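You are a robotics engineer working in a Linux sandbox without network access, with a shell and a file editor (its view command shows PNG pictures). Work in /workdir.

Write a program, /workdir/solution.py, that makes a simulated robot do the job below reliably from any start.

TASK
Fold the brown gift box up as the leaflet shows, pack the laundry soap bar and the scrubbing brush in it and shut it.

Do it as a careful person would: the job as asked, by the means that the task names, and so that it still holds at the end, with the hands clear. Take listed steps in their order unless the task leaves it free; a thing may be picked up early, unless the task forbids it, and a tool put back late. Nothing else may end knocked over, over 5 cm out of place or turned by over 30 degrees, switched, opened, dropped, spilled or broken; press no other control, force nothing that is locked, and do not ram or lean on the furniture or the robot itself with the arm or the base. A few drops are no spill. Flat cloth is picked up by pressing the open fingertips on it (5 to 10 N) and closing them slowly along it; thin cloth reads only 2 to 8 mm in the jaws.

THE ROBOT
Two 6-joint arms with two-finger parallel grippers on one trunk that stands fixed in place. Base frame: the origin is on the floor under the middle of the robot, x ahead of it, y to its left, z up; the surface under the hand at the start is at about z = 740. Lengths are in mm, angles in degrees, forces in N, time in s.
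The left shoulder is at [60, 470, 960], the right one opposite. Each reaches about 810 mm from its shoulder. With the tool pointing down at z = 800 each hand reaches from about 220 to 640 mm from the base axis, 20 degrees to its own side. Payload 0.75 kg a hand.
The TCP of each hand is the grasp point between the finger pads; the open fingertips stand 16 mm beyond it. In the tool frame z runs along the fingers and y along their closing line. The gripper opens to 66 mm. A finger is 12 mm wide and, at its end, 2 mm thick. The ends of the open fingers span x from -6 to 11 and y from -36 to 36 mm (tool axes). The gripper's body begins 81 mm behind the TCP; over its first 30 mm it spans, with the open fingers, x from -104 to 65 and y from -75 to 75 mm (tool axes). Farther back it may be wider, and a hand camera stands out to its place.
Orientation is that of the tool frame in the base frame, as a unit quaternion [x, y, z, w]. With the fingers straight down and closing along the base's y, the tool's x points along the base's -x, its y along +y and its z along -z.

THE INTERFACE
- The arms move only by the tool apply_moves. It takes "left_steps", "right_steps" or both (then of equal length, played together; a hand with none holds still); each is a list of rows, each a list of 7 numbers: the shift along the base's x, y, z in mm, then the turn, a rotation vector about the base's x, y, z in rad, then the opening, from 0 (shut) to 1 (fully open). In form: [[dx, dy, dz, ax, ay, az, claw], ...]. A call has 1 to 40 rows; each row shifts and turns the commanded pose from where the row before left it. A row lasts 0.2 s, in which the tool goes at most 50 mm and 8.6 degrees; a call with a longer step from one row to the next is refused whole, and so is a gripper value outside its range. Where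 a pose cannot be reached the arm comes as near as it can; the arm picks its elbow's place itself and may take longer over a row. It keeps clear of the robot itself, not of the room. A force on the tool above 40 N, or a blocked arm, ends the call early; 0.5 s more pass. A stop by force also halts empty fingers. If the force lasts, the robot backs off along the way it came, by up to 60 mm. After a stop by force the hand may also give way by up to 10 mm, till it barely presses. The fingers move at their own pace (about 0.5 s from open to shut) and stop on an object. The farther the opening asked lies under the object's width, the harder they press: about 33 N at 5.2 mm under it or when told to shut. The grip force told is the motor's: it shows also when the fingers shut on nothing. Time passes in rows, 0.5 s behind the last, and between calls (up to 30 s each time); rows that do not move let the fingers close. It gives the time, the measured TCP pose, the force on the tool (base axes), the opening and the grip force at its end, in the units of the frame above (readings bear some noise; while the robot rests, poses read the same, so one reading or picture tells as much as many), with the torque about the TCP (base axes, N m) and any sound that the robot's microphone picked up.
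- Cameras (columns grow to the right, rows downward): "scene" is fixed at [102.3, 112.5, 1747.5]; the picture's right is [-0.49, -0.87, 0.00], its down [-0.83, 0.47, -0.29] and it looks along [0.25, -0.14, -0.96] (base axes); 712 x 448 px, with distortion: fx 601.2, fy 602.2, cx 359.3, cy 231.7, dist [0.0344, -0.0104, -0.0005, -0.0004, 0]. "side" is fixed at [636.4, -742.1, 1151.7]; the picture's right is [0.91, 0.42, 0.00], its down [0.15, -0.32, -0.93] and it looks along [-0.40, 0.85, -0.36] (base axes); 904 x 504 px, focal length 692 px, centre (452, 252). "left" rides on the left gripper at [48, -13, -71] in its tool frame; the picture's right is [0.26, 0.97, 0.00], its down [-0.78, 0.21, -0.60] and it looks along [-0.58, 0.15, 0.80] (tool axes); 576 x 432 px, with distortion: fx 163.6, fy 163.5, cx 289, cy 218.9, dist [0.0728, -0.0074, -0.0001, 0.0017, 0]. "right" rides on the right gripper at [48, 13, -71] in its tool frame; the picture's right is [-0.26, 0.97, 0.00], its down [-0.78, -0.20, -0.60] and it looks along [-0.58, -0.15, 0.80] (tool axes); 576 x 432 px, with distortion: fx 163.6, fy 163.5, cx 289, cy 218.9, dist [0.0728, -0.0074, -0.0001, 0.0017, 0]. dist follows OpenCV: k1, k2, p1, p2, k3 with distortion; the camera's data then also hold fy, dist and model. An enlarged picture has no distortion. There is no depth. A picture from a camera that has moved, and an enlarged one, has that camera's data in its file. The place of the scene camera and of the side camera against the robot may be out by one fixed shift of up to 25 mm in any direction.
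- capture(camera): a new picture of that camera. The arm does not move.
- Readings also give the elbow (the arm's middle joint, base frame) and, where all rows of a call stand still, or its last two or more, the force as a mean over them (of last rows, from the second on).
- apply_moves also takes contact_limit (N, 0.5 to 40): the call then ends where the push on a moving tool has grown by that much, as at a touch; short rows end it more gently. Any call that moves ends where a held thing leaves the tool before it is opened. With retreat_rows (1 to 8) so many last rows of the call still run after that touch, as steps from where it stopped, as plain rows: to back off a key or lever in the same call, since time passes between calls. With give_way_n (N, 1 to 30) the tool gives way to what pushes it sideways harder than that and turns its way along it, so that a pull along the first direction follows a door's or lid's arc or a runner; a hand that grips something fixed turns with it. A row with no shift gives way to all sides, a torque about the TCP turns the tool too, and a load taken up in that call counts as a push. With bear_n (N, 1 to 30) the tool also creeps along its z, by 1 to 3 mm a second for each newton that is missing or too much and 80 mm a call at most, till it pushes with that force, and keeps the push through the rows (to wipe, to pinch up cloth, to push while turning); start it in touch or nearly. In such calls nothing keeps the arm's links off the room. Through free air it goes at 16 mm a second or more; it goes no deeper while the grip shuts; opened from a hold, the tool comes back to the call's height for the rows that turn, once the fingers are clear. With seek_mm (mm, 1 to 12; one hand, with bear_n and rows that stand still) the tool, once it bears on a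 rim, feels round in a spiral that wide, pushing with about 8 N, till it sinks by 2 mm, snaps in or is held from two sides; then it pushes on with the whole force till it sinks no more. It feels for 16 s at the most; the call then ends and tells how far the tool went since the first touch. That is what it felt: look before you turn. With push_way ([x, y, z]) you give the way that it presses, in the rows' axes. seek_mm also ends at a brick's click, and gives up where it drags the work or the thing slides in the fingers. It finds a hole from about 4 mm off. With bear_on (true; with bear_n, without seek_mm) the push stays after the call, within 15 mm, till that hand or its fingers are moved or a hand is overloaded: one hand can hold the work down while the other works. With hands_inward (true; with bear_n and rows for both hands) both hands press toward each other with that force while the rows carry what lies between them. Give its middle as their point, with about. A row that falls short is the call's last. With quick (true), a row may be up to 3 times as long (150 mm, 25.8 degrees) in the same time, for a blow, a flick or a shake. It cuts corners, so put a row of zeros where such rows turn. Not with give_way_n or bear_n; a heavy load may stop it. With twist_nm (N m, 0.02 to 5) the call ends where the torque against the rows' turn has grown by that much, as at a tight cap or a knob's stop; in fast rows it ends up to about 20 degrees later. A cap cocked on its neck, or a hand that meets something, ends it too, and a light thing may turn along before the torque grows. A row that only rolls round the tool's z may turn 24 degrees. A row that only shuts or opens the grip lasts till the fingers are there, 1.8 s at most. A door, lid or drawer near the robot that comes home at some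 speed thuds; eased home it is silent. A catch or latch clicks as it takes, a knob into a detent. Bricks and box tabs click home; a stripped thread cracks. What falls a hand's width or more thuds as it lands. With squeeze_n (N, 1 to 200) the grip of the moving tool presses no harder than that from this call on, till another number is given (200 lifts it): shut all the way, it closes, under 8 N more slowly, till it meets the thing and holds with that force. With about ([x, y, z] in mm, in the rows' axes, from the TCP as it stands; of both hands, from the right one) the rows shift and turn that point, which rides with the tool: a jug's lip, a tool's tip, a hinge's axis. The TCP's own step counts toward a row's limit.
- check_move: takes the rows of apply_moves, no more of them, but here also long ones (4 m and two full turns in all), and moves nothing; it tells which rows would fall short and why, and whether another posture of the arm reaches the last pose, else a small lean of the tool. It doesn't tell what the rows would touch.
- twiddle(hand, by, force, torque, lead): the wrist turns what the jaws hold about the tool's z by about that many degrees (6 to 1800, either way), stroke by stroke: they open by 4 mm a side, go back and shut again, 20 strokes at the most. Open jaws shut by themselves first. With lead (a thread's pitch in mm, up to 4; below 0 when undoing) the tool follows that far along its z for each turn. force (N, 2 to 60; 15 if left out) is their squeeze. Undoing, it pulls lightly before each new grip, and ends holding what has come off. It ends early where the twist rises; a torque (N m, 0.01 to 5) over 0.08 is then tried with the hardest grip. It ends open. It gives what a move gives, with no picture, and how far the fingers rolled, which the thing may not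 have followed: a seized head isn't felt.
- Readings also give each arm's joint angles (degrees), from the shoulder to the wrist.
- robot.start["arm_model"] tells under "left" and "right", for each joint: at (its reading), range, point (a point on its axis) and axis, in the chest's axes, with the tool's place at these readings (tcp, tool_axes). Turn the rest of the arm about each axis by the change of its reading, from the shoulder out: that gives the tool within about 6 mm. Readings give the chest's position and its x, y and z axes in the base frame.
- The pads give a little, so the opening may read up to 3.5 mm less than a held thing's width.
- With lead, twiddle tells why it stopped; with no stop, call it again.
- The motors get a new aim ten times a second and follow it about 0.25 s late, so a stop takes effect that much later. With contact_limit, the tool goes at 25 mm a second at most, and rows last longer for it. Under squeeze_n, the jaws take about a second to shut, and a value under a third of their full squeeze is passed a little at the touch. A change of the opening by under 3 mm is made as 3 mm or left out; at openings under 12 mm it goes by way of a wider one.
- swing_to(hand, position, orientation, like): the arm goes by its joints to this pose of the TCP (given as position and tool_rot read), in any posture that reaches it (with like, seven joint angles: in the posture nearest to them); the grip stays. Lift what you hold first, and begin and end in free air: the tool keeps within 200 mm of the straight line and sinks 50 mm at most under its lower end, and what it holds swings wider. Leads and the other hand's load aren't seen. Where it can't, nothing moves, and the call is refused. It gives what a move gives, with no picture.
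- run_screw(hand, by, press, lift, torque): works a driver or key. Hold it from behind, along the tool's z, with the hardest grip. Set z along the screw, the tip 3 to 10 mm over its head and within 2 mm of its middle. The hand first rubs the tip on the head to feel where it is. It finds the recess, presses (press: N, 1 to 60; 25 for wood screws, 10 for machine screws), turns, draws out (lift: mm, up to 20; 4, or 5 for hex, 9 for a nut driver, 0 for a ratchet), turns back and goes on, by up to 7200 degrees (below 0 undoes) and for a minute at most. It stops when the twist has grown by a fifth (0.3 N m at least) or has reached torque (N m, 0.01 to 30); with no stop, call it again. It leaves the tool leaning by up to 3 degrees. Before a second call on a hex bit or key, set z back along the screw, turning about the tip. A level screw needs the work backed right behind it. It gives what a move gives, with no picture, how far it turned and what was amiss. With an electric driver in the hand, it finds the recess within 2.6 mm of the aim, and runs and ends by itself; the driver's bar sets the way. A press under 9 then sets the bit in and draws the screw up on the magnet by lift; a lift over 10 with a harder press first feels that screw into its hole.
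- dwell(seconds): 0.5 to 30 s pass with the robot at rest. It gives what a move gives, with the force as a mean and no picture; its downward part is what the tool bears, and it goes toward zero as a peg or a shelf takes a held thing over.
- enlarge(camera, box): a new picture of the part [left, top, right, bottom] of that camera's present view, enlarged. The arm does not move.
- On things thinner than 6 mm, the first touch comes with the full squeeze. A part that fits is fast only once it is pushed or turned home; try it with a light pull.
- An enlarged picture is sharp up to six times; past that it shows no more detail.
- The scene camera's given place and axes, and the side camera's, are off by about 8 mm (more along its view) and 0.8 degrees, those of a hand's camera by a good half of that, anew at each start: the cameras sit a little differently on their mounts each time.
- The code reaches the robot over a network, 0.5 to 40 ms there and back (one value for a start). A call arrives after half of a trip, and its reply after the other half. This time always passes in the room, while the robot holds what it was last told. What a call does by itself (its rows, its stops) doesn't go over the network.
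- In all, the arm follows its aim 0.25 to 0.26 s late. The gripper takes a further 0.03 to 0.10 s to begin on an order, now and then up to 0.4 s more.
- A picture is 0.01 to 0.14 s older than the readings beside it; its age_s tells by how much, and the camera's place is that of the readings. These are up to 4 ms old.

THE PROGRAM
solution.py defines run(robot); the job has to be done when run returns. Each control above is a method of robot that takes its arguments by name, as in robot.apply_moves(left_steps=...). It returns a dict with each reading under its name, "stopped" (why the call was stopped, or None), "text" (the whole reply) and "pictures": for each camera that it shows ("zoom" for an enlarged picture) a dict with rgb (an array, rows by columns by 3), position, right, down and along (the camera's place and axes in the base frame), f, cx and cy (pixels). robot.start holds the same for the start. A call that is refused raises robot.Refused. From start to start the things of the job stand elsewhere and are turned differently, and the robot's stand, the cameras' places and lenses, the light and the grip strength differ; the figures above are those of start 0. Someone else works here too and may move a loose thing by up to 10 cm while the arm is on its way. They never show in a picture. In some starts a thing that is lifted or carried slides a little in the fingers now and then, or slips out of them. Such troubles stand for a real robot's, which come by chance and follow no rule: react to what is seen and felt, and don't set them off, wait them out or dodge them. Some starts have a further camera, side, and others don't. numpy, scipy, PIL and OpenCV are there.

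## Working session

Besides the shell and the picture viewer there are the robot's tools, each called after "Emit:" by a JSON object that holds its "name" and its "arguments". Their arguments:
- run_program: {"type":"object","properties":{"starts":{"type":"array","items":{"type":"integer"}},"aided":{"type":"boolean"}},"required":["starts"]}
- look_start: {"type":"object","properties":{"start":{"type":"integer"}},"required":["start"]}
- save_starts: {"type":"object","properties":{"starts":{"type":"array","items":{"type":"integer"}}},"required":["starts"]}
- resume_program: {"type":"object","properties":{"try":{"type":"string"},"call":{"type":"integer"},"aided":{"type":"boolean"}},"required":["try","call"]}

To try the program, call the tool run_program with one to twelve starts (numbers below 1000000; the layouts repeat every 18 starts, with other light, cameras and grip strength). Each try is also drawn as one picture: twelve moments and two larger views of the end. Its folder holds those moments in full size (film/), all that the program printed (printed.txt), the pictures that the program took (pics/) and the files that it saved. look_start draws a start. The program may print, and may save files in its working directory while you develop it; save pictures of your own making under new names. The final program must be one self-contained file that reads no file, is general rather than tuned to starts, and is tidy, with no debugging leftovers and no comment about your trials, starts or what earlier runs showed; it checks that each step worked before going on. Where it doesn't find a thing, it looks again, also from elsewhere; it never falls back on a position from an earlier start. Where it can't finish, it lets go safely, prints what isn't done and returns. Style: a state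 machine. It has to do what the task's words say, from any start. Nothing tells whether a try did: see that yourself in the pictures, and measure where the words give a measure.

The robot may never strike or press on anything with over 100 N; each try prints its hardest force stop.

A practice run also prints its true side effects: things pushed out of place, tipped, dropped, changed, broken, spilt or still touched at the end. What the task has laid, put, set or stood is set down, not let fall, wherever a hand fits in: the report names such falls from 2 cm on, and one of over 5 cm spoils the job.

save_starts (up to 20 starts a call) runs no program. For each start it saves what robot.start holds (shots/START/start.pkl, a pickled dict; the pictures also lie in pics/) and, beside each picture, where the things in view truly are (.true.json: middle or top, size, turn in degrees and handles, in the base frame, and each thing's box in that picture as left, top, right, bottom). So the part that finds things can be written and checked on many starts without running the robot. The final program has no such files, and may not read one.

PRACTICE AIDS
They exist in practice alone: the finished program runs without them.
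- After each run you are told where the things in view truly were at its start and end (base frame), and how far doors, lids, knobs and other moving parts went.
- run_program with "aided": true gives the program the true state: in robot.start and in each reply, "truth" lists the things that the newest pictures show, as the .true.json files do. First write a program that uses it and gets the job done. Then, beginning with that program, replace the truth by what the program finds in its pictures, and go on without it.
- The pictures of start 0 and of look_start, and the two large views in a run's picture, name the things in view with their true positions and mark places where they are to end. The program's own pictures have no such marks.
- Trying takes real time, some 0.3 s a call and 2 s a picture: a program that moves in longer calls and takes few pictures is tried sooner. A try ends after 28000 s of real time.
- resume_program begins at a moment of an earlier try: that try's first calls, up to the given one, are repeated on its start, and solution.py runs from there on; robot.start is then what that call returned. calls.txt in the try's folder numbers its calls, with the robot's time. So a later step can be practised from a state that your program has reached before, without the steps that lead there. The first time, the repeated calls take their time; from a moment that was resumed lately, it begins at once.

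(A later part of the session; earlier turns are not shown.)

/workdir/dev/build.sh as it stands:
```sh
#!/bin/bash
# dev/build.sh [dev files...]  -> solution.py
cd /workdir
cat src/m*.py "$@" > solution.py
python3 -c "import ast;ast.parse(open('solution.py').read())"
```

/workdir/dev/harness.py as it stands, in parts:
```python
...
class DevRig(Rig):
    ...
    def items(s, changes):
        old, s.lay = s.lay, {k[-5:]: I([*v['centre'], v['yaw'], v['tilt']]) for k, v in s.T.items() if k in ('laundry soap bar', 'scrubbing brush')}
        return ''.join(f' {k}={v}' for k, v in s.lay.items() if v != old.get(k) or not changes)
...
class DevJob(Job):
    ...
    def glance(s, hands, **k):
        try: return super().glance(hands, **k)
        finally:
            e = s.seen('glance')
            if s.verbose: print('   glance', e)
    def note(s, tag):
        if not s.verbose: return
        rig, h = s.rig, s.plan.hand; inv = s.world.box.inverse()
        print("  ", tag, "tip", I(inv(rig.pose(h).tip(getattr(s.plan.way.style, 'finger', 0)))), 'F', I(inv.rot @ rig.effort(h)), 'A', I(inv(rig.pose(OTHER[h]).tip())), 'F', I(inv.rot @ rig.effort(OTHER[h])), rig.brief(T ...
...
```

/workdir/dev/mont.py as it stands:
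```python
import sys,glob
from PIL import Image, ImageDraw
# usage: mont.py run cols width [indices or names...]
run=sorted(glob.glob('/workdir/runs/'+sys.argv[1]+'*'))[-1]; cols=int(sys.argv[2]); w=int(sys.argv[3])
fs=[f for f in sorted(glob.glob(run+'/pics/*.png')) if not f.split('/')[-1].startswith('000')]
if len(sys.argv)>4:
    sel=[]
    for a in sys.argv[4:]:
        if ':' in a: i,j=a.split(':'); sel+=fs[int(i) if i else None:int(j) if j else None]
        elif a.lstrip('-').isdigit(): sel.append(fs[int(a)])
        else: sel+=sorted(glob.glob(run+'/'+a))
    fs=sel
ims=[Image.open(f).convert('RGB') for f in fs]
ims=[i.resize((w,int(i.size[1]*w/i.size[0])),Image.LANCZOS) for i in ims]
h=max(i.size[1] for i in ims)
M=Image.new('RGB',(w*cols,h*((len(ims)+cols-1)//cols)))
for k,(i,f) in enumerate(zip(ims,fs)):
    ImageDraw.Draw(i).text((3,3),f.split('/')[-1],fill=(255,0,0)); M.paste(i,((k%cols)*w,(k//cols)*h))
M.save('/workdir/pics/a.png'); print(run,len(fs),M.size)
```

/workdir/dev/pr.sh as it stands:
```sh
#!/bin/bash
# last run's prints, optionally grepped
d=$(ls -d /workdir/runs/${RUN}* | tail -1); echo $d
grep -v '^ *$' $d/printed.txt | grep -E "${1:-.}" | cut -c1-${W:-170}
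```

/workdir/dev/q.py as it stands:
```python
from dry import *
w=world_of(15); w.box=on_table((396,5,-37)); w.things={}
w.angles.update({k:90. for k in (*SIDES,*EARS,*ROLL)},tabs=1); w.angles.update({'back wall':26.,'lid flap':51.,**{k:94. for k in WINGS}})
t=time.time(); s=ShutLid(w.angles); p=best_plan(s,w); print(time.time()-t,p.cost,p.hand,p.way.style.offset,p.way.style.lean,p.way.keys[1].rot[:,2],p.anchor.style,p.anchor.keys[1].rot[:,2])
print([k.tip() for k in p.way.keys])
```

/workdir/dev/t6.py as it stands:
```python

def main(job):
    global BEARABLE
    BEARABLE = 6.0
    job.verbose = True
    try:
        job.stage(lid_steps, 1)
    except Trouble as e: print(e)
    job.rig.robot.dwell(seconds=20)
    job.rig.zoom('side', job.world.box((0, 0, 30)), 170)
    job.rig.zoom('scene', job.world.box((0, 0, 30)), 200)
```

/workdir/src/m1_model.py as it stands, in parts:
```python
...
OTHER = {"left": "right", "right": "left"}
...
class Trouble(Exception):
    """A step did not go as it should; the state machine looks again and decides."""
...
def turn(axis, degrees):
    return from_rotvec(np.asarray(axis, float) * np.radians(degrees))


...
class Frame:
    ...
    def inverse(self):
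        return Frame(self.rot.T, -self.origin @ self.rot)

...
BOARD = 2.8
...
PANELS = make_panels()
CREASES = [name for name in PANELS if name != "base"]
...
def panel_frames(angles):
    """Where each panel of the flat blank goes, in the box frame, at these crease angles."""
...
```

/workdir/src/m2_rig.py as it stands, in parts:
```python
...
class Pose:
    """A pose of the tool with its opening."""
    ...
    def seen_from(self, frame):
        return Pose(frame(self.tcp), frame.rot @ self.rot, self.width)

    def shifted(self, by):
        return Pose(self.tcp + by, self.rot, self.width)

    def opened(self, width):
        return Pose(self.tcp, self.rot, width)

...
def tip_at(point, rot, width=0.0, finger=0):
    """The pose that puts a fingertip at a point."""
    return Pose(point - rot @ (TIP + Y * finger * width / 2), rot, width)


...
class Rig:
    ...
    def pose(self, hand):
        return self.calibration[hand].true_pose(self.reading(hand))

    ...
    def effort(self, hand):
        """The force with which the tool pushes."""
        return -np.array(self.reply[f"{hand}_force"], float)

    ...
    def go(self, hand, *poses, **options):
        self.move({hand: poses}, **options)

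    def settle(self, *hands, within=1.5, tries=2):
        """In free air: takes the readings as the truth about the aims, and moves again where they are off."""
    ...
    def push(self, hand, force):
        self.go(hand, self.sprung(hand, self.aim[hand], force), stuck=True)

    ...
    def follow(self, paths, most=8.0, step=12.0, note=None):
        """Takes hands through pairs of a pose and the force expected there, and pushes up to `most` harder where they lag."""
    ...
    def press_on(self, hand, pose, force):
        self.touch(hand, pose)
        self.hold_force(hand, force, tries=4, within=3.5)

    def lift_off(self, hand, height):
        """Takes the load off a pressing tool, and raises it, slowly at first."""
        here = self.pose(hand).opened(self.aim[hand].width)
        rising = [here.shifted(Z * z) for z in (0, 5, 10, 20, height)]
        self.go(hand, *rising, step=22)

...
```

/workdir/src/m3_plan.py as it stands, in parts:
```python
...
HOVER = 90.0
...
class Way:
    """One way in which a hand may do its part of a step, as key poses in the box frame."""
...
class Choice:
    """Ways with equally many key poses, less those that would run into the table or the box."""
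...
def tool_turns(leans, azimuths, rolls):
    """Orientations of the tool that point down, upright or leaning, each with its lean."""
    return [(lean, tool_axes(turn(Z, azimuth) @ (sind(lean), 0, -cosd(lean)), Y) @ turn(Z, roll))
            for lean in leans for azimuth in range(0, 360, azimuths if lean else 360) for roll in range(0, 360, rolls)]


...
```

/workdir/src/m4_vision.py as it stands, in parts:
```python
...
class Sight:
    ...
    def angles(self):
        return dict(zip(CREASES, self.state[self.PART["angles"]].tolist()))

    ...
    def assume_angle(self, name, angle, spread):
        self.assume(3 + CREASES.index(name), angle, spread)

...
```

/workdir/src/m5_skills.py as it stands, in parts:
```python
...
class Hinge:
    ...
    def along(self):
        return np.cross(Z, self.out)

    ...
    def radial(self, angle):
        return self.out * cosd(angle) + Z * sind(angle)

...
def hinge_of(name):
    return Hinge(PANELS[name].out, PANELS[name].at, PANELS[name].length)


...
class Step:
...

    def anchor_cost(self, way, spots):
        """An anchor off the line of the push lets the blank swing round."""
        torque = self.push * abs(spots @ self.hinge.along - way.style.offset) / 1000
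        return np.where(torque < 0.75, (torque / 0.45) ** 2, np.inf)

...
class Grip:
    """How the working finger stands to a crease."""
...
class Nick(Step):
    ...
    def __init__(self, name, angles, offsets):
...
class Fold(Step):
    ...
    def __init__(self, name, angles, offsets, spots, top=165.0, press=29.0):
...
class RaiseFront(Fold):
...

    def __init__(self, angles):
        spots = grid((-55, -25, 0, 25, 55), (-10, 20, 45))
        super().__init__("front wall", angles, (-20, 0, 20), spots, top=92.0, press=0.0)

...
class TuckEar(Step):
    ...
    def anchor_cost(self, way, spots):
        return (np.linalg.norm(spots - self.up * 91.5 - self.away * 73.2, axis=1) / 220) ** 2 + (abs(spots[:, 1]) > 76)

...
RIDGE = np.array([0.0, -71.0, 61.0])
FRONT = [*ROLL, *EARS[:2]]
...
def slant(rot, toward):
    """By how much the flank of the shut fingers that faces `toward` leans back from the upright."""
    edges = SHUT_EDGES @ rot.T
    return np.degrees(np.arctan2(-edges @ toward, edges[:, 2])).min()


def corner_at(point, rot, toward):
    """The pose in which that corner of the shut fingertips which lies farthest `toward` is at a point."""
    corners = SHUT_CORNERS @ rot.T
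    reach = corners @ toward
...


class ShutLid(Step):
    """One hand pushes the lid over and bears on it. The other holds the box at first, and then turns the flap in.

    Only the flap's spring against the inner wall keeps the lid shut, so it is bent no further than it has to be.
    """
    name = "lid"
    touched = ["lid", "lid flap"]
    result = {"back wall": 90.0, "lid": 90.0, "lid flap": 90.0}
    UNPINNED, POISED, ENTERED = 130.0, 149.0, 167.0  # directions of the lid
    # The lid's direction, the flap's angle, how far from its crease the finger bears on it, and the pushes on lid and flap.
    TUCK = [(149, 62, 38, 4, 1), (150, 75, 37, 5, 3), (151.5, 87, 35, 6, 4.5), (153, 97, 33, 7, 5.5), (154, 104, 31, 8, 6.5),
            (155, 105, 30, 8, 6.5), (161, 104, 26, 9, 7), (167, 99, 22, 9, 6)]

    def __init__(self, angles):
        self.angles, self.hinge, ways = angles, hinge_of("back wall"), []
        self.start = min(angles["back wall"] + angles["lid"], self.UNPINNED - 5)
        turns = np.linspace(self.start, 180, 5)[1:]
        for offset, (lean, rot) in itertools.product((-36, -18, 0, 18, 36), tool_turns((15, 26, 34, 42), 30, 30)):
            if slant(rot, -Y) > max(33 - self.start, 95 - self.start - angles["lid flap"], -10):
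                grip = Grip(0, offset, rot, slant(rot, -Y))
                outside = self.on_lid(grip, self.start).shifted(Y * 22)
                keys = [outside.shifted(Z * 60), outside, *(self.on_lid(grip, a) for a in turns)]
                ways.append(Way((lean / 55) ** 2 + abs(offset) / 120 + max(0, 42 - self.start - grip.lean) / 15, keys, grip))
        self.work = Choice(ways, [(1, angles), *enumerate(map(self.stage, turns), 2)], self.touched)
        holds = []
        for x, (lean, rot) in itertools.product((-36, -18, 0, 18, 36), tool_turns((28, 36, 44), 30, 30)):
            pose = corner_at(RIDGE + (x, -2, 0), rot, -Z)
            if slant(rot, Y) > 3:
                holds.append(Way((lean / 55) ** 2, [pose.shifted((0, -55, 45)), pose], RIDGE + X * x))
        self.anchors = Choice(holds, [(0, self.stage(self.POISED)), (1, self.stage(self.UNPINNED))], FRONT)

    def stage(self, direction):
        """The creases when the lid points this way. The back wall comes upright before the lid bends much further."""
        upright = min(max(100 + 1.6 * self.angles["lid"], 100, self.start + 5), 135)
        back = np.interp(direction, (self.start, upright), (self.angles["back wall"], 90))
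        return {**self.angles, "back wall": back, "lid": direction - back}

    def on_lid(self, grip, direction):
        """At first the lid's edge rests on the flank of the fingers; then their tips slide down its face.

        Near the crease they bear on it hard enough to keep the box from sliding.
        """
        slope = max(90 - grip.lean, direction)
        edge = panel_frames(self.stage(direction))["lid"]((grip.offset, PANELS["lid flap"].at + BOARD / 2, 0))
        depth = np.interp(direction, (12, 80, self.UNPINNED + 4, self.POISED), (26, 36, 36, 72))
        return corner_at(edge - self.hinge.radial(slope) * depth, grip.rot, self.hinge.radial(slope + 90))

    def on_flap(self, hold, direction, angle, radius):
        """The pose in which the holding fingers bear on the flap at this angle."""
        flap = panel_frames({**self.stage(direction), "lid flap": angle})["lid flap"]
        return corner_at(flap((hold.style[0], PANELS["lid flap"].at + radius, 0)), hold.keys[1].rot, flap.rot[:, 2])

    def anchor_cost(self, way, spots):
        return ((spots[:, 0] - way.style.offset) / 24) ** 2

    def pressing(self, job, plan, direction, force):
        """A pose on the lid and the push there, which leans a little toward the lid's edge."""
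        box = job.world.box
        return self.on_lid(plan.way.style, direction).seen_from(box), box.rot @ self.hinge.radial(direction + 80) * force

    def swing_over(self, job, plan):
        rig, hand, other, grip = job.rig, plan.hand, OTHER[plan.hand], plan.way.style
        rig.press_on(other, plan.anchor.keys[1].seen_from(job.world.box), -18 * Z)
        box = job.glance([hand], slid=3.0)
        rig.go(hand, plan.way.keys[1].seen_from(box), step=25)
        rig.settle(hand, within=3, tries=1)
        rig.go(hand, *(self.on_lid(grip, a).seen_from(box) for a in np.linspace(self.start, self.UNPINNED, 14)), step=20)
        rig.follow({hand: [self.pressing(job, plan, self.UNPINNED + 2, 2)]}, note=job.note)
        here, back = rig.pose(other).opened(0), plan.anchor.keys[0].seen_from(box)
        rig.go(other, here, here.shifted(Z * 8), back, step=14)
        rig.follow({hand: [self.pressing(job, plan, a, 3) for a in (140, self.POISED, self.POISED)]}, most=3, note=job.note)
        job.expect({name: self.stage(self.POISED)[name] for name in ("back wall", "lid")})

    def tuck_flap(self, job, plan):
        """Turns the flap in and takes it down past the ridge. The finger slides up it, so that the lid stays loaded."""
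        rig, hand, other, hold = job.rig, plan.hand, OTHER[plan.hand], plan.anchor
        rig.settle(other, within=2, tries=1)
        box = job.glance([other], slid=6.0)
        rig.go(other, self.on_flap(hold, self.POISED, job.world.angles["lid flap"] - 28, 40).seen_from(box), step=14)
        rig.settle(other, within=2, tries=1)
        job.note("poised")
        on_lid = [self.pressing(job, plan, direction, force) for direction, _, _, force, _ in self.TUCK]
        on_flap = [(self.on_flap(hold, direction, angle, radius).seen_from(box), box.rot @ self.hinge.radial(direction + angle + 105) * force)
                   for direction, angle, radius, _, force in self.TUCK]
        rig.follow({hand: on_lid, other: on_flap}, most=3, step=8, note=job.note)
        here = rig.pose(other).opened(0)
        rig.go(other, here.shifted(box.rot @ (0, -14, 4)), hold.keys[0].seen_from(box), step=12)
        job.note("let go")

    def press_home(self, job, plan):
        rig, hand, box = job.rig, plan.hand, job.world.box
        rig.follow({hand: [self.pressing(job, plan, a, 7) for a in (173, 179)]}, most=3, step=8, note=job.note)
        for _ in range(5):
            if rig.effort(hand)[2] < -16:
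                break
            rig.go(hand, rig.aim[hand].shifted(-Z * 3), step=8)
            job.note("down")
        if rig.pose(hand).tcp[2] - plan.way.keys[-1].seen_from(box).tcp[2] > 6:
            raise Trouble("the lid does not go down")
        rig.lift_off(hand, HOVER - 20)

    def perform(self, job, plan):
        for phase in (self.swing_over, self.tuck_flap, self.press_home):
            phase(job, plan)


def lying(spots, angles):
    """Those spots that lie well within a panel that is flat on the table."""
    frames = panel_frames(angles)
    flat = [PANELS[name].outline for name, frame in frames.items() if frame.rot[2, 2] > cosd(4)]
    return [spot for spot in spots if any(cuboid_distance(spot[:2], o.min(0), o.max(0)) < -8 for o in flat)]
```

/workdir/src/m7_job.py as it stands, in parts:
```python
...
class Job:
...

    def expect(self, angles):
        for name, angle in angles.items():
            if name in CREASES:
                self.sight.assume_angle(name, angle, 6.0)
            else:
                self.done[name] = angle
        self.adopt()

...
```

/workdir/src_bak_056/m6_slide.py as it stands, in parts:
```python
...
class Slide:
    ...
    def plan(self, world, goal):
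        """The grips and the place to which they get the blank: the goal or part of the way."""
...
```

```bash
cd /workdir; W=200 dev/pr.sh
```

```text
/workdir/runs/064_start15
   NOTE taken
== ShutLid lid left cost 3.2 z -0,-7,-7 tip -36,275,57 anchor -36,-71,61 3,5,-8
   glance err -1,-4,0 
   glance err -2,-4,0 
   lag [([ 0., -2.,  3.])] tip -37,11,134 F 4,-1,-2 A -33,-67,63 F 1,2,-17 t=932 #703 (397,9,-37) fw=90 wt=89 iw=90? bw=90 l=42 lf=51 ls=90 lbe=91 llw=93 rs=89 rbe=97 rlw=95
   lag [([6., 4., 0.])] tip -39,-2,120 F -2,-0,-4 A -33,-124,110 F 1,-5,4 t=935 #705 (396,9,-36) fw=90 l=53
   lag [([ 4.,  2., -0.])] tip -38,7,101 F -1,0,-3 A -33,-124,110 F 1,-5,3 t=936 #706 (396,9,-36) l=60
   lag [([3., 1., 1.])] tip -38,8,101 F 5,2,-4 A -33,-124,110 F 2,-5,4 t=937 #707 (396,9,-36) 
   glance err -1,-4,-1 
   poised tip -38,8,100 F 5,0,-3 A -34,-81,142 F -1,5,-1 t=938 #709 (396,9,-36) 
   lag [([5., 1., 4.]), ([1., 0., 1.])] tip -39,7,97 F -3,-1,-3 A -34,-76,117 F 0,-1,-3 t=940 #710 (396,9,-36) l=63
   lag [([9., 4., 5.]), ([-4.,  1., -1.])] tip -41,2,95 F 6,-1,-2 A -34,-78,102 F 0,1,-4 t=941 #711 (396,9,-36) l=68 lf=57
   lag [([9., 2., 4.]), ([-2., -2., -3.])] tip -42,2,94 F 2,-1,-1 A -36,-71,97 F -0,6,-2 t=942 #712 (397,12,-37) bw=86 l=73 lf=59 rbe=92
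   lag [([7., 2., 4.]), ([-1., -3., -2.])] tip -40,2,93 F -1,-1,-2 A -37,-66,92 F -1,7,-3 t=942 #713 (401,15,-38) l=75 lbe=91 rbe=90
   lag [([8., 2., 6.]), ([-2., -5., -5.])] tip -41,1,90 F 2,-1,-2 A -38,-60,93 F -1,5,-1 t=943 #714 (402,17,-39) bw=87 l=77 lf=54 rbe=90
   lag [([9., 2., 7.]), ([-2., -4., -5.])] tip -42,-1,88 F 3,-1,-2 A -37,-60,91 F -1,5,-2 t=944 #715 (402,17,-39) bw=88 lf=52
   lag [([10.,  3.,  7.]), ([-4., -3., -5.])] tip -43,-4,81 F -2,-1,-3 A -35,-63,81 F -1,-1,-3 t=945 #716 (402,17,-39) bw=90 l=80
   lag [([9., 1., 8.]), ([-2., -2., -3.])] tip -43,-5,73 F -0,-0,-4 A -36,-68,69 F -0,-1,-2 t=946 #717 (402,17,-39) l=85 lf=43
   let go tip -43,-5,72 F -0,1,-4 A -34,-124,111 F 1,-5,2 t=948 #718 (402,17,-39) 
   lag [([8., 0., 4.])] tip -43,-5,69 F 6,-3,-12 A -34,-124,111 F 1,-5,4 t=949 #719 (402,17,-39) l=87 lf=22
   lag [([ 3.,  4., -3.])] tip -36,-6,69 F 9,-2,-14 A -34,-124,111 F 0,-6,3 t=950 #720 (406,12,-39) lf=17
   down tip -36,-5,67 F 10,-2,-15 A -34,-124,111 F 2,-4,3 t=950 #721 (407,12,-39) bw=90 l=89 lf=3.1 brush=388,40,758,-128,0
   down tip -35,-5,67 F 12,-2,-18 A -34,-124,111 F 1,-5,3 t=951 #722 (407,11,-39) lf=2.5
   done t=957 #727 (407,11,-39) fw=90 wt=89 iw=90 bw=50 l=51 lf=24 ls=90 lbe=90 llw=93 rs=89 rbe=89 rlw=95 p bar=437,-8,757,49,0 brush=389,40,758,-128,0 | err -0,-4,0 rbe+12
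too many steps
END t=957 #729 (407,11,-39) fw=90 wt=89 iw=90 bw=50 l=51 lf=24 ls=90 lfe=90 lbe=90 llw=93 rs=89 rfe=90 rbe=89? rlw=95? p bar=437,-8,757,49,0 brush=389,40,758,-128,0
```

```bash
cd /workdir; python3 - <<'E'
s=open('src/m5_skills.py').read()
def rep(a,b):
    global s
    assert a in s, a
    s=s.replace(a,b)
a=s.index("    UNPINNED, POISED, ENTERED = 130.0"); b=s.index("    def __init__(self, angles):\n        self.angles, self.hinge, ways")
s=s[:a]+'''    UNPINNED, POISED, ENTERED = 130.0, 148.0, 165.0  # directions of the lid
    # The lid's direction and the push on it; the y and z of the tucking fingertips, and their push along y and z.
    TUCK = [(148, 2, -91, 86, 1, 0), (148, 2.5, -78, 68, 3, 0), (148, 3.5, -69, 67, 4, 1), (149, 4, -61, 67, 4.5, 1),
            (153, 5, -61, 67, 4.5, 1.5), (158, 5, -61, 67, 4.5, 1.5), (162, 5, -62, 67, 4.5, 1.5), (165, 5, -66, 67, 3, 1)]

'''+s[b:]
rep("turns = np.linspace(self.start, 180, 5)[1:]","turns = np.linspace(self.start, self.ENTERED, 5)[1:]")
rep('''                holds.append(Way((lean / 55) ** 2, [pose.shifted((0, -55, 45)), pose], RIDGE + X * x))''','''                holds.append(Way((lean / 55) ** 2 + (slant(rot, Y) / 25) ** 2, [pose.shifted((0, -55, 45)), pose], RIDGE + X * x))''')
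rep('''then their tips slide down its face.

        Near the crease they bear on it hard enough to keep the box from sliding.
        """''','''then their tips slide down its face."""''')
rep("depth = np.interp(direction, (12, 80, self.UNPINNED + 4, self.POISED), (26, 36, 36, 72))","depth = np.interp(direction, (12, 80), (26, 38))")
a=s.index("    def on_flap(self"); b=s.index("    def anchor_cost(self, way, spots):\n        return ((spots")
s=s[:a]+'''    def before_flap(self, hold, y, z):
        """The pose in which the tucking fingertips reach as far in as y and as far down as z."""
        point, rot = np.array([hold.style[0], y, z]), hold.keys[1].rot
        return Pose(np.append(corner_at(point, rot, Y).tcp[:2], corner_at(point, rot, -Z).tcp[2]), rot, 0.0)

'''+s[b:]
rep("self.hinge.radial(direction + 80) * force","self.hinge.radial(direction + 85) * force")
rep("for a in (140, self.POISED, self.POISED)]}, most=3","for a in (self.POISED - 3, self.POISED)]}, most=3")
rep("[self.pressing(job, plan, a, 3) for a in (self.POISED","[self.pressing(job, plan, a, 2) for a in (self.POISED")
a=s.index('        """Turns the flap in and takes it down'); b=s.index("        here = rig.pose(other).opened(0)\n        rig.go(other, here.shifted(box.rot @ (0, -14")
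s=s[:a]+'''        """The flank of the fingers draws the flap's edge down and in, and then guides it past the ridge."""
        rig, hand, other, hold = job.rig, plan.hand, OTHER[plan.hand], plan.anchor
        rig.settle(other, within=2, tries=1)
        box = job.glance([other], slid=6.0)
        rig.go(other, self.before_flap(hold, -104, 106).seen_from(box), step=14)
        rig.settle(other, within=2, tries=1)
        job.note("poised")
        on_lid = [self.pressing(job, plan, *row[:2]) for row in self.TUCK]
        on_flap = [(self.before_flap(hold, *row[2:4]).seen_from(box), box.rot @ (0, *row[4:])) for row in self.TUCK]
        rig.follow({hand: on_lid, other: on_flap}, most=4, step=8, note=job.note)
'''+s[b:]
rep("[self.pressing(job, plan, a, 7) for a in (173, 179)]","[self.pressing(job, plan, a, 4) for a in (172, 179)]")
rep("plan.way.keys[-1].seen_from(box).tcp[2] > 6:\n            raise Trouble(\"the lid does","self.on_lid(plan.way.style, 180).seen_from(box).tcp[2] > 6:\n            raise Trouble(\"the lid does")
open('src/m5_skills.py','w').write(s)
E
dev/build.sh; cd dev; timeout 100 python3 q.py; cd ..; dev/build.sh dev/harness.py dev/saved.py dev/t6.py
```

```text
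0.2009105682373047 3.663075109030778 left -36 23.22196677755446 [-0.  -0.7 -0.7] [-36. -71.  61.] [-0.3  0.6 -0.7]
[array([-36. , 273.6, 118.4]), array([-36. , 273.6,  58.4]), array([-36. , 171.1, 138.4]), array([-36. ,  76. , 160.6]), array([-36. ,  13.3, 136.8]), array([-36. , -30.4,  91.6])]
```

Emit:
{"name": "resume_program", "arguments": {"try": "060_start15", "call": 692, "aided": true}}

```text
start 15: the program ran to its end; ended at 984 s after 40 calls; force stops 0; side effects: none; picture: runs/065_start15/film.png
truly, at the start (base frame, mm): brown gift box middle [398.0, 58.0, 741.0], turned 38.0 degrees; laundry soap bar middle [357.0, -330.0, 754.0], turned 12.0 degrees; brown gift box inside top [397.0, 60.0, 743.0], turned 38.0 degrees; scrubbing brush middle [336.0, -225.0, 755.0], turned 8.0 degrees; brown gift box back wall middle [333.0, 141.0, 741.0], turned to -0.0 degrees (shut 90.0, open 0.0); brown gift box left back ear middle [240.0, 65.0, 741.0], turned to 0.0 degrees (shut 90.0, open 0.0); brown gift box left side middle [303.0, -16.0, 741.0], turned to 0.0 degrees (shut 90.0, open 0.0); brown gift box lid middle [271.0, 220.0, 741.0], turned to -0.0 degrees (shut 90.0, open 0.0); brown gift box right back ear middle [429.0, 213.0, 741.0], turned to 0.0 degrees (shut 90.0, open 0.0); brown gift box right side middle [493.0, 133.0, 741.0], turned to -0.0 degrees (shut 90.0, open 0.0); brown gift box left lid wing middle [184.0, 156.0, 741.0], turned to 0.0 degrees (shut 90.0, open 0.0); brown gift box left front ear middle [367.0, -96.0, 741.0], turned to -0.0 degrees (shut 90.0, open 0.0); brown gift box front wall middle [463.0, -24.0, 741.0], turned to -0.0 degrees (shut 90.0, open 0.0); brown gift box right lid wing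 middle [355.0, 290.0, 741.0], turned to 0.0 degrees (shut 90.0, open 0.0); brown gift box wall top middle [483.0, -50.0, 741.0], turned to -0.0 degrees (shut 90.0, open 0.0); brown gift box right front ear middle [556.0, 52.0, 741.0], turned to -0.0 degrees (shut 90.0, open 0.0)
truly, at the end (base frame, mm): brown gift box middle [387.0, -14.0, 741.0], turned -21.0 degrees; laundry soap bar middle [424.0, -21.0, 757.0], turned 68.0 degrees; brown gift box inside top [388.0, -12.0, 743.0], turned -21.0 degrees; scrubbing brush middle [363.0, 11.0, 758.0], turned -110.0 degrees; brown gift box left lid wing middle [335.0, 88.0, 854.0], turned to 92.6 degrees (shut 90.0, open 0.0); brown gift box lid flap middle [415.0, 58.0, 949.0], turned to 2.1 degrees (shut 90.0, open 0.0); brown gift box lid middle [423.0, 77.0, 856.0], turned to 51.4 degrees (shut 90.0, open 0.0); brown gift box wall top middle [361.0, -82.0, 799.0], turned to 89.5 degrees (shut 90.0, open 0.0); brown gift box left front ear middle [303.0, -60.0, 770.0], turned to 89.6 degrees (shut 90.0, open 0.0); brown gift box left back ear middle [356.0, 77.0, 770.0], turned to 89.5 degrees (shut 90.0, open 0.0); brown gift box front wall middle [360.0, -85.0, 770.0], turned to 89.5 degrees (shut 90.0, open 0.0); brown gift box inner wall middle [362.0, -79.0, 770.0], turned to 89.8 degrees (shut 90.0, open 0.0); brown gift box left side middle [302.0, 19.0, 770.0], turned to 89.8 degrees (shut 90.0, open 0.0); brown gift box right front ear middle [419.0, -105.0, 770.0], turned to 89.6 degrees (shut 90.0, open 0.0); brown gift box back wall middle [422.0, 75.0, 764.0], turned to 50.7 degrees (shut 90.0, open 0.0); brown gift box right lid wing middle [495.0, 26.0, 854.0], turned to 93.9 degrees (shut 90.0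, open 0.0)
truly, parts that move: brown gift box back wall turns from 90 (shut) to 0 (open) degrees: -0 at the start, -0 to 90.5 on the way, 50.7 at the end; brown gift box left back ear turns from 90 (shut) to 0 (open) degrees: 0 at the start, 0 to 91.4 on the way, 89.5 at the end; brown gift box left side turns from 90 (shut) to 0 (open) degrees: 0 at the start, 0 to 89.8 on the way, 89.8 at the end; brown gift box lid turns from 90 (shut) to 0 (open) degrees: -0 at the start, -0.7 to 88.7 on the way, 51.4 at the end; brown gift box right back ear turns from 90 (shut) to 0 (open) degrees: 0 at the start, 0 to 97.3 on the way, 88.7 at the end; brown gift box right side turns from 90 (shut) to 0 (open) degrees: -0 at the start, -0 to 89.2 on the way, 89.2 at the end; brown gift box left lid wing turns from 90 (shut) to 0 (open) degrees: 0 at the start, 0 to 92.8 on the way, 92.6 at the end; brown gift box left front ear turns from 90 (shut) to 0 (open) degrees: -0 at the start, -0 to 89.6 on the way, 89.6 at the end
```

```bash
cd /workdir; W=200 dev/pr.sh
```

```text
/workdir/runs/065_start15
   NOTE taken
== ShutLid lid left cost 3.7 z -0,-7,-7 tip -36,275,56 anchor -36,-71,61 -3,6,-7
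   glance err -1,-4,0 
   glance err -4,-5,0 
   lag [([-2., -1.,  2.])] tip -35,13,133 F 2,-1,-2 A -37,-65,65 F 1,2,-17 t=936 #704 (398,10,-37) fw=90 wt=89 iw=90? bw=90 l=43 lf=51 ls=90 lbe=91 llw=93 rs=89 rbe=97 rlw=95
   lag [([1., 1., 0.])] tip -36,-16,124 F 6,-2,-2 A -38,-124,112 F 1,-6,3 t=939 #706 (388,-3,-32) l=50
   lag [([1., 0., 0.])] tip -36,-18,120 F -2,-0,-4 A -38,-124,112 F 0,-5,3 t=940 #707 (388,-3,-32) l=53
   glance err -1,-3,-1 
   poised tip -38,-3,119 F -3,-1,-3 A -35,-109,108 F 0,3,-2 t=940 #709 (388,-3,-32) 
   lag [([ 1., -1.,  2.]), ([-1., -2., -1.])] tip -38,-18,119 F -6,-0,0 A -37,-94,91 F -0,4,-2 t=941 #710 (382,-13,-28) l=54
   lag [([ 1., -1.,  1.]), ([-0.,  1., -0.])] tip -37,-17,119 F -4,-2,-0 A -36,-83,72 F -0,5,-2 t=942 #711 (382,-13,-28) lf=64 brush=360,13,758,-116,0
   lag [([-3., -2.,  1.]), ([-2.,  4.,  3.])] tip -35,-14,120 F 7,-6,-8 A -32,-76,68 F -1,11,0 t=944 #712 (385,-14,-27) bw=88 l=56 lf=72
   lag [([-6., -1., -5.]), ([-5.,  5.,  2.])] tip -31,-15,123 F 9,-8,-11 A -30,-67,69 F -2,11,2 t=944 #713 (388,-16,-26) bw=90 l=50 lf=87
   lag [([ -8.,  -4., -11.]), ([-5.,  5.,  2.])] tip -31,-15,124 F 8,-12,-21 A -29,-67,70 F -6,9,11 t=945 #714 (388,-16,-26) 
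   lag [([-12.,  -5., -19.]), ([-8.,  6.,  2.])] tip -28,-15,123 F 16,-14,-29 A -26,-67,69 F -6,12,12 t=946 #715 (390,-18,-25) 
   lag [([-14.,  -6., -22.]), ([-7., 10.,  5.])] tip -27,-16,119 F 15,-14,-31 A -25,-72,66 F -8,10,12 t=947 #716 (391,-18,-25) bw=88 l=56 lf=79
   lag [([-16.,  -7., -22.]), ([-8., 13.,  9.])] tip -26,-16,114 F 16,-14,-31 A -22,-77,61 F -8,9,11 t=948 #717 (392,-18,-25) bw=84 l=64 lf=68 lbe=90 rbe=90
   let go tip -40,-33,82 F -2,-1,-3 A -38,-125,111 F -1,-4,3 t=950 #718 (382,-7,-22) bw=90 l=80 lf=-6.4 rbe=90 rlw=94
   lag [([ 4., -1.,  6.])] tip -40,-34,73 F -1,-0,-3 A -38,-125,111 F -1,-5,3 t=951 #719 (382,-7,-22) l=86 lf=-5.6
   lag [([ 1.,  1., -3.])] tip -36,-35,69 F 8,-3,-8 A -38,-125,111 F -1,-5,3 t=952 #720 (385,-10,-22) l=88
   down tip -35,-36,69 F 8,-4,-10 A -38,-125,111 F -2,-5,3 t=953 #721 (386,-11,-22) 
   down tip -34,-36,69 F 8,-3,-12 A -38,-125,111 F -1,-5,3 t=953 #722 (386,-12,-21) lf=-6.4 brush=361,13,758,-110,0
   down tip -34,-36,68 F 11,-4,-16 A -38,-125,111 F -0,-6,2 t=954 #723 (386,-12,-21) lf=-11
   down tip -32,-37,68 F 11,-5,-18 A -38,-125,111 F -0,-6,2 t=955 #724 (387,-13,-21) lf=-14
   done t=962 #729 (387,-14,-21) fw=90 wt=90 iw=90 bw=51 l=51 lf=2.1 ls=90 lbe=90 llw=93 rs=89 rbe=89 rlw=94 p bar=424,-21,757,68,0 brush=363,11,758,-110,0 | err 0,-3,-0 lbe+4 rbe+13
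too many steps
END t=962 #731 (387,-14,-21) fw=90 wt=90 iw=90 bw=51 l=51 lf=2.1 ls=90 lfe=90 lbe=90 llw=93 rs=89? rfe=90 rbe=89? rlw=94 p bar=424,-21,757,68,0 brush=363,11,758,-110,0
```

```bash
cd /workdir; python3 - <<'E'
s=open('src/m5_skills.py').read()
a=s.index('class ShutLid(Step):'); b=s.index('def lying(')
s=s[:a]+'''class ShutLid(Step):
    """One hand pushes the lid over and bears on it. The other holds the box at first, and then turns the flap in.

    Only the flap's spring against the inner wall keeps the lid shut, so it is bent no further than it has to be.
    """
    name = "lid"
    touched = ["lid", "lid flap"]
    result = {"back wall": 90.0, "lid": 90.0, "lid flap": 90.0}
    UNPINNED, POISED, ENTERED = 133.0, 153.0, 165.0  # directions of the lid
    # The lid's direction and the push on it; the y and z of the tucking fingertips, and their push along y and z.
    TUCK = [(153, 2, -90, 82, 1.5, -0.5), (153, 3, -80, 75, 3, 0), (153, 4, -70, 72, 4, 0), (153, 4.5, -61, 70, 5, 0),
            (156, 5, -61, 70, 5, 1), (160, 5, -61, 70, 5, 1), (163, 5, -62, 70, 5, 1), (166, 5, -66, 70, 3, 1)]

    def __init__(self, angles):
        self.angles, self.hinge, ways = angles, hinge_of("back wall"), []
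        self.start = min(angles["back wall"] + angles["lid"], self.UNPINNED - 5)
        turns = np.linspace(self.start, self.POISED, 5)[1:]
        for offset, (lean, rot) in itertools.product((-36, -18, 0, 18, 36), tool_turns((15, 26, 34, 42), 30, 30)):
            if slant(rot, -Y) > max(33 - self.start, 95 - self.start - angles["lid flap"], -10):
                grip = Grip(0, offset, rot, slant(rot, -Y))
                outside = self.on_lid(grip, self.start).shifted(Y * 22)
                keys = [outside.shifted(Z * 60), outside, *(self.on_lid(grip, a) for a in turns)]
                ways.append(Way((lean / 55) ** 2 + abs(offset) / 90 + max(0, 42 - self.start - grip.lean) / 15, keys, grip))
        self.work = Choice(ways, [(1, angles), *enumerate(map(self.stage, turns), 2)], self.touched)
        holds = []
        for x, (lean, rot) in itertools.product((-36, -18, 0, 18, 36), tool_turns((26, 32, 38, 44), 20, 30)):
            pose = corner_at(RIDGE + (x, -2, 0), rot, -Z)
            if 1 < slant(rot, Y) < 14:
                holds.append(Way((lean / 55) ** 2, [pose.shifted((0, -55, 45)), pose], RIDGE + X * x))
        self.anchors = Choice(holds, [(0, self.stage(self.POISED)), (1, self.stage(self.UNPINNED))], FRONT)

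    def stage(self, direction):
        """The creases when the lid points this way. The back wall comes upright before the lid bends much further."""
        upright = min(max(100 + 1.6 * self.angles["lid"], 100, self.start + 5), 135)
        back = np.interp(direction, (self.start, upright), (self.angles["back wall"], 90))
        return {**self.angles, "back wall": back, "lid": direction - back}

    def on_lid(self, grip, direction):
        """At first the lid's edge rests on the flank of the fingers; then their tips bear on its face.

        Once the box stands free they slip toward the crease, or else they would drag it along.
        """
        slope = max(90 - grip.lean, direction)
        edge = panel_frames(self.stage(direction))["lid"]((grip.offset, PANELS["lid flap"].at + BOARD / 2, 0))
        depth = np.interp(direction, (self.UNPINNED - 3, self.POISED), (24, 50))
        return corner_at(edge - self.hinge.radial(slope) * depth, grip.rot, self.hinge.radial(slope + 90))

    def before_flap(self, hold, y, z):
        """The pose in which the tucking fingertips reach in to this y and z, well above the ridge."""
        pose = corner_at(np.array([hold.style[0], y, z]), hold.keys[1].rot, Y)
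        return pose.shifted(Z * max(0, hold.keys[1].tcp[2] + 4 - pose.tcp[2]))

    def anchor_cost(self, way, spots):
        return ((spots[:, 0] - way.style.offset) / 24) ** 2

    def bearing(self, job, direction, force):
        """The pose that takes the lid on from where it was last seen to this direction, and the push there."""
        seen, pose = self.seen
        box, crease = job.world.box, self.hinge.point(90, self.hinge.length, 0)
        tip = crease + turn(self.hinge.axis, direction - seen) @ (box.inverse()(pose.tip()) - crease)
        slip = self.hinge.radial(direction) * 0.3 * max(0, direction - seen)
        return tip_at(box(tip - slip), pose.rot), box.rot @ self.hinge.radial(direction + 95) * force

    def swing_over(self, job, plan):
        rig, hand, other, grip = job.rig, plan.hand, OTHER[plan.hand], plan.way.style
        rig.press_on(other, plan.anchor.keys[1].seen_from(job.world.box), -18 * Z)
        box = job.glance([hand], slid=3.0)
        rig.go(hand, plan.way.keys[1].seen_from(box), step=25)
        rig.settle(hand, within=3, tries=1)
        rig.go(hand, *(self.on_lid(grip, a).seen_from(box) for a in np.linspace(self.start, self.UNPINNED + 3, 14)), step=20)
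        job.note("over")
        here, back = rig.pose(other).opened(0), plan.anchor.keys[0].seen_from(box)
        rig.go(other, here, here.shifted(Z * 8), back, step=14)
        rig.go(hand, *(self.on_lid(grip, a).seen_from(box) for a in (self.UNPINNED + 10, self.POISED)), step=8)
        job.note("down")

    def see_lid(self, job, plan):
        """Looks how far the lid has come, which is about as far as the fingers on it tell."""
        rig, box = job.rig, job.world.box
        lever = box.inverse()(rig.pose(plan.hand).tip()) - self.hinge.point(90, self.hinge.length, 0)
        job.expect({"back wall": 90.0}, doubt=1.5)
        job.expect({"lid": np.degrees(np.arctan2(lever[2], lever[1])) % 360 - 87}, doubt=3.0)
        job.glance([OTHER[plan.hand]], slid=6.0)
        self.seen = job.world.angles["back wall"] + job.world.angles["lid"], rig.pose(plan.hand)

    def tuck_flap(self, job, plan):
        """The flank of the fingers takes the flap's edge in, and then guides it down past the ridge."""
        rig, hand, other, hold = job.rig, plan.hand, OTHER[plan.hand], plan.anchor
        rig.settle(other, within=2, tries=1)
        self.see_lid(job, plan)
        box = job.world.box
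        rig.go(other, self.before_flap(hold, -106, 94).seen_from(box), step=14)
        rig.settle(other, within=2, tries=1)
        job.note(f"poised {self.seen[0]:.0f}")
        on_lid = [self.bearing(job, *row[:2]) for row in self.TUCK]
        on_flap = [(self.before_flap(hold, *row[2:4]).seen_from(box), box.rot @ (0, *row[4:])) for row in self.TUCK]
        rig.follow({hand: on_lid, other: on_flap}, most=3, step=8, note=job.note)
        here = rig.pose(other).opened(0)
        rig.go(other, here.shifted(box.rot @ (0, -14, 4)), hold.keys[0].seen_from(box), step=12)
        job.note("let go")

    def press_home(self, job, plan):
        rig, hand = job.rig, plan.hand
        rig.follow({hand: [self.bearing(job, a, 4) for a in (173, 180)]}, most=3, step=8, note=job.note)
        for _ in range(5):
            if rig.effort(hand)[2] < -14:
                break
            rig.push(hand, -Z * 5)
            job.note("down")
        rig.lift_off(hand, HOVER - 20)

    def perform(self, job, plan):
        for phase in (self.swing_over, self.tuck_flap, self.press_home):
            phase(job, plan)


'''+s[b:]
open('src/m5_skills.py','w').write(s)
s=open('src/m7_job.py').read()
s=s.replace('''    def expect(self, angles):
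        for name, angle in angles.items():
            if name in CREASES:
                self.sight.assume_angle(name, angle, 6.0)''','''    def expect(self, angles, doubt=6.0):
        for name, angle in angles.items():
            if name in CREASES:
                self.sight.assume_angle(name, angle, doubt)''')
open('src/m7_job.py','w').write(s)
E
dev/build.sh; cd dev; timeout 100 python3 q.py; cd ..; dev/build.sh dev/harness.py dev/saved.py dev/t6.py
```

```text
0.32973790168762207 3.7557688730218737 left -36 23.221966777554456 [-0.  -0.7 -0.7] [-36. -71.  61.] [-0.3  0.6 -0.7]
[array([-36. , 275.4, 122.5]), array([-36. , 275.4,  62.5]), array([-36. , 183.8, 142.7]), array([-36. ,  92.5, 174.4]), array([-36. ,  19.7, 158.3]), array([-36. , -11.4, 106.8])]
```

Emit:
{"name": "resume_program", "arguments": {"try": "060_start15", "call": 692, "aided": true}}

```text
start 15: the program ran to its end; ended at 979 s after 36 calls; force stops 0; side effects: none; picture: runs/066_start15/film.png
truly, at the start (base frame, mm): brown gift box middle [398.0, 58.0, 741.0], turned 38.0 degrees; laundry soap bar middle [357.0, -330.0, 754.0], turned 12.0 degrees; brown gift box inside top [397.0, 60.0, 743.0], turned 38.0 degrees; scrubbing brush middle [336.0, -225.0, 755.0], turned 8.0 degrees; brown gift box back wall middle [333.0, 141.0, 741.0], turned to -0.0 degrees (shut 90.0, open 0.0); brown gift box left back ear middle [240.0, 65.0, 741.0], turned to 0.0 degrees (shut 90.0, open 0.0); brown gift box left side middle [303.0, -16.0, 741.0], turned to 0.0 degrees (shut 90.0, open 0.0); brown gift box lid middle [271.0, 220.0, 741.0], turned to -0.0 degrees (shut 90.0, open 0.0); brown gift box right back ear middle [429.0, 213.0, 741.0], turned to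 0.0 degrees (shut 90.0, open 0.0); brown gift box right side middle [493.0, 133.0, 741.0], turned to -0.0 degrees (shut 90.0, open 0.0); brown gift box left lid wing middle [184.0, 156.0, 741.0], turned to 0.0 degrees (shut 90.0, open 0.0); brown gift box left front ear middle [367.0, -96.0, 741.0], turned to -0.0 degrees (shut 90.0, open 0.0); brown gift box front wall middle [463.0, -24.0, 741.0], turned to -0.0 degrees (shut 90.0, open 0.0); brown gift box right lid wing middle [355.0, 290.0, 741.0], turned to 0.0 degrees (shut 90.0, open 0.0); brown gift box wall top middle [483.0, -50.0, 741.0], turned to -0.0 degrees (shut 90.0, open 0.0); brown gift box right front ear middle [556.0, 52.0, 741.0], turned to -0.0 degrees (shut 90.0, open 0.0)
truly, at the end (base frame, mm): brown gift box middle [406.0, 14.0, 741.0], turned -37.0 degrees; laundry soap bar middle [437.0, -3.0, 757.0], turned 51.0 degrees; scrubbing brush middle [388.0, 43.0, 758.0], turned -126.0 degrees; brown gift box wall top middle [361.0, -44.0, 799.0], turned to 88.6 degrees (shut 90.0, open 0.0); brown gift box left lid wing middle [340.0, 70.0, 773.0], turned to 92.8 degrees (shut 90.0, open 0.0); brown gift box left side middle [333.0, 70.0, 770.0], turned to 89.8 degrees (shut 90.0, open 0.0); brown gift box front wall middle [359.0, -47.0, 770.0], turned to 89.5 degrees (shut 90.0, open 0.0); brown gift box left back ear middle [401.0, 110.0, 770.0], turned to 89.5 degrees (shut 90.0, open 0.0); brown gift box inner wall middle [363.0, -41.0, 771.0], turned to 90.6 degrees (shut 90.0, open 0.0); brown gift box lid flap middle [366.0, -38.0, 768.0], turned to 85.1 degrees (shut 90.0, open 0.0); brown gift box left front ear middle [312.0, -7.0, 770.0], turned to 89.6 degrees (shut 90.0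, open 0.0); brown gift box right front ear middle [411.0, -82.0, 770.0], turned to 89.6 degrees (shut 90.0, open 0.0); brown gift box lid middle [410.0, 20.0, 795.0], turned to 94.7 degrees (shut 90.0, open 0.0); brown gift box back wall middle [453.0, 76.0, 770.0], turned to 87.9 degrees (shut 90.0, open 0.0); brown gift box right lid wing middle [477.0, -34.0, 773.0], turned to 94.0 degrees (shut 90.0, open 0.0); brown gift box right side middle [479.0, -42.0, 770.0], turned to 89.7 degrees (shut 90.0, open 0.0)
truly, parts that move: brown gift box back wall turns from 90 (shut) to 0 (open) degrees: -0 at the start, -0 to 90.5 on the way, 87.9 at the end; brown gift box left back ear turns from 90 (shut) to 0 (open) degrees: 0 at the start, 0 to 91.3 on the way, 89.5 at the end; brown gift box left side turns from 90 (shut) to 0 (open) degrees: 0 at the start, 0 to 89.8 on the way, 89.8 at the end; brown gift box lid turns from 90 (shut) to 0 (open) degrees: -0 at the start, -0.7 to 94.7 on the way, 94.7 at the end; brown gift box right back ear turns from 90 (shut) to 0 (open) degrees: 0 at the start, 0 to 97.3 on the way, 89.6 at the end; brown gift box right side turns from 90 (shut) to 0 (open) degrees: -0 at the start, -0 to 89.7 on the way, 89.7 at the end; brown gift box left lid wing turns from 90 (shut) to 0 (open) degrees: 0 at the start, 0 to 92.8 on the way, 92.8 at the end; brown gift box left front ear turns from 90 (shut) to 0 (open) degrees: -0 at the start, -0 to 89.6 on the way, 89.6 at the end
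```

```bash
cd /workdir; W=200 dev/pr.sh
```

```text
/workdir/runs/066_start15
   NOTE taken
== ShutLid lid left cost 3.8 z -0,-7,-7 tip -36,276,60 anchor -36,-71,61 -3,6,-7
   glance err -1,-4,0 rbe+4
   glance err -2,-5,0 
   over tip -34,-1,140 F -0,-1,-2 A -37,-69,64 F -1,1,-18 t=933 #703 (397,10,-37) fw=90 wt=89 iw=90? bw=90 l=44 lf=51 ls=90 lbe=91 llw=93 rs=89 rbe=97 rlw=95
   down tip -35,-12,109 F -1,-0,-4 A -36,-125,111 F -0,-4,2 t=937 #705 (397,9,-37) l=62
   glance err -2,-5,-3 
   poised 152 tip -35,-13,109 F -1,1,-4 A -38,-110,90 F 0,3,-2 t=938 #707 (397,9,-37) 
   lag [([ 0., -0.,  1.]), ([ 1., -0.,  2.])] tip -35,-14,105 F 7,-2,-4 A -38,-96,76 F 1,6,-3 t=940 #708 (397,9,-37) l=64 lf=59
   lag [([-3., -3.,  2.]), ([1., 1., 3.])] tip -35,-10,105 F -1,-4,-5 A -37,-86,68 F -1,9,-0 t=940 #709 (398,9,-37) bw=86 l=69 lf=68
   lag [([-4., -4.,  1.]), ([2., 2., 4.])] tip -35,-8,106 F 1,-5,-8 A -37,-78,65 F 0,9,1 t=941 #710 (398,9,-36) bw=85 lf=80 rbe=90
   lag [([-7., -3., -3.]), ([-0.,  2.,  2.])] tip -32,-7,110 F 5,-6,-9 A -35,-67,67 F -2,15,-2 t=942 #711 (403,11,-37) fw=90 bw=90 l=61 lf=94
   lag [([-9., -4., -9.]), ([-2.,  2.,  1.])] tip -30,-7,111 F 4,-8,-17 A -34,-67,68 F -2,7,9 t=943 #712 (404,10,-37) fw=90 lf=95
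   lag [([4., 0., 9.]), ([-4., -5., -9.])] tip -38,-20,86 F -2,-1,-4 A -37,-59,78 F 0,0,3 t=944 #713 (405,14,-37) bw=87 l=82 lf=94 lbe=89 rbe=89
   lag [([ 4., -0.,  4.]), ([-2., -2., -4.])] tip -38,-20,85 F -9,-1,2 A -36,-64,73 F -0,-1,-1 t=945 #714 (405,14,-37) 
   lag [([4., 0., 2.]), ([-0.,  0., -1.])] tip -38,-21,83 F -1,0,-4 A -36,-71,70 F 1,-5,5 t=946 #715 (405,14,-37) l=83
   let go tip -38,-21,82 F -2,-1,-3 A -37,-124,110 F -0,-5,3 t=948 #716 (405,14,-37) 
   lag [([ 4., -1.,  6.])] tip -39,-21,66 F 1,0,-3 A -37,-124,110 F 0,-5,4 t=949 #717 (405,14,-37) bw=88 l=92 lf=88
   lag [([ 2.,  1., -0.])] tip -36,-19,61 F 9,1,-4 A -37,-124,110 F 0,-4,3 t=950 #718 (406,14,-37) l=95 lf=85
   down tip -36,-19,60 F 10,-0,-12 A -37,-124,110 F -0,-5,3 t=950 #719 (406,14,-37)  brush=388,43,758,-126,0
   down tip -36,-19,60 F 7,0,-18 A -37,-124,110 F -0,-4,4 t=951 #720 (406,14,-37) 
   done t=957 #725 (406,14,-37) fw=90 wt=89 iw=91 bw=88 l=95 lf=85 ls=90 lbe=90 llw=93 rs=90 rbe=90 rlw=94 p bar=437,-3,757,51,0 brush=388,43,758,-126,0 | err -0,-4,-1 l-7 lf-9 rbe+11
too many steps
END t=957 #727 (406,14,-37) fw=90 wt=89 iw=91 bw=88 l=95 lf=85 ls=90 lfe=90 lbe=90 llw=93 rs=90? rfe=90 rbe=90? rlw=94 p bar=437,-3,757,51,0 brush=388,43,758,-126,0
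```

```bash
cd /workdir; ls runs/066_start15/pics | tail -5; python3 dev/mont.py 066 2 1300 '*zoom*'; mkdir -p src_bak_066; cp src/*.py src_bak_066/
```

```text
785_right.png
788_zoom.json
788_zoom.png
789_zoom.json
789_zoom.pngTraceback (most recent call last):
  File "/workdir/dev/mont.py", line 15, in <module>
    h=max(i.size[1] for i in ims)
ValueError: max() iterable argument is empty
```

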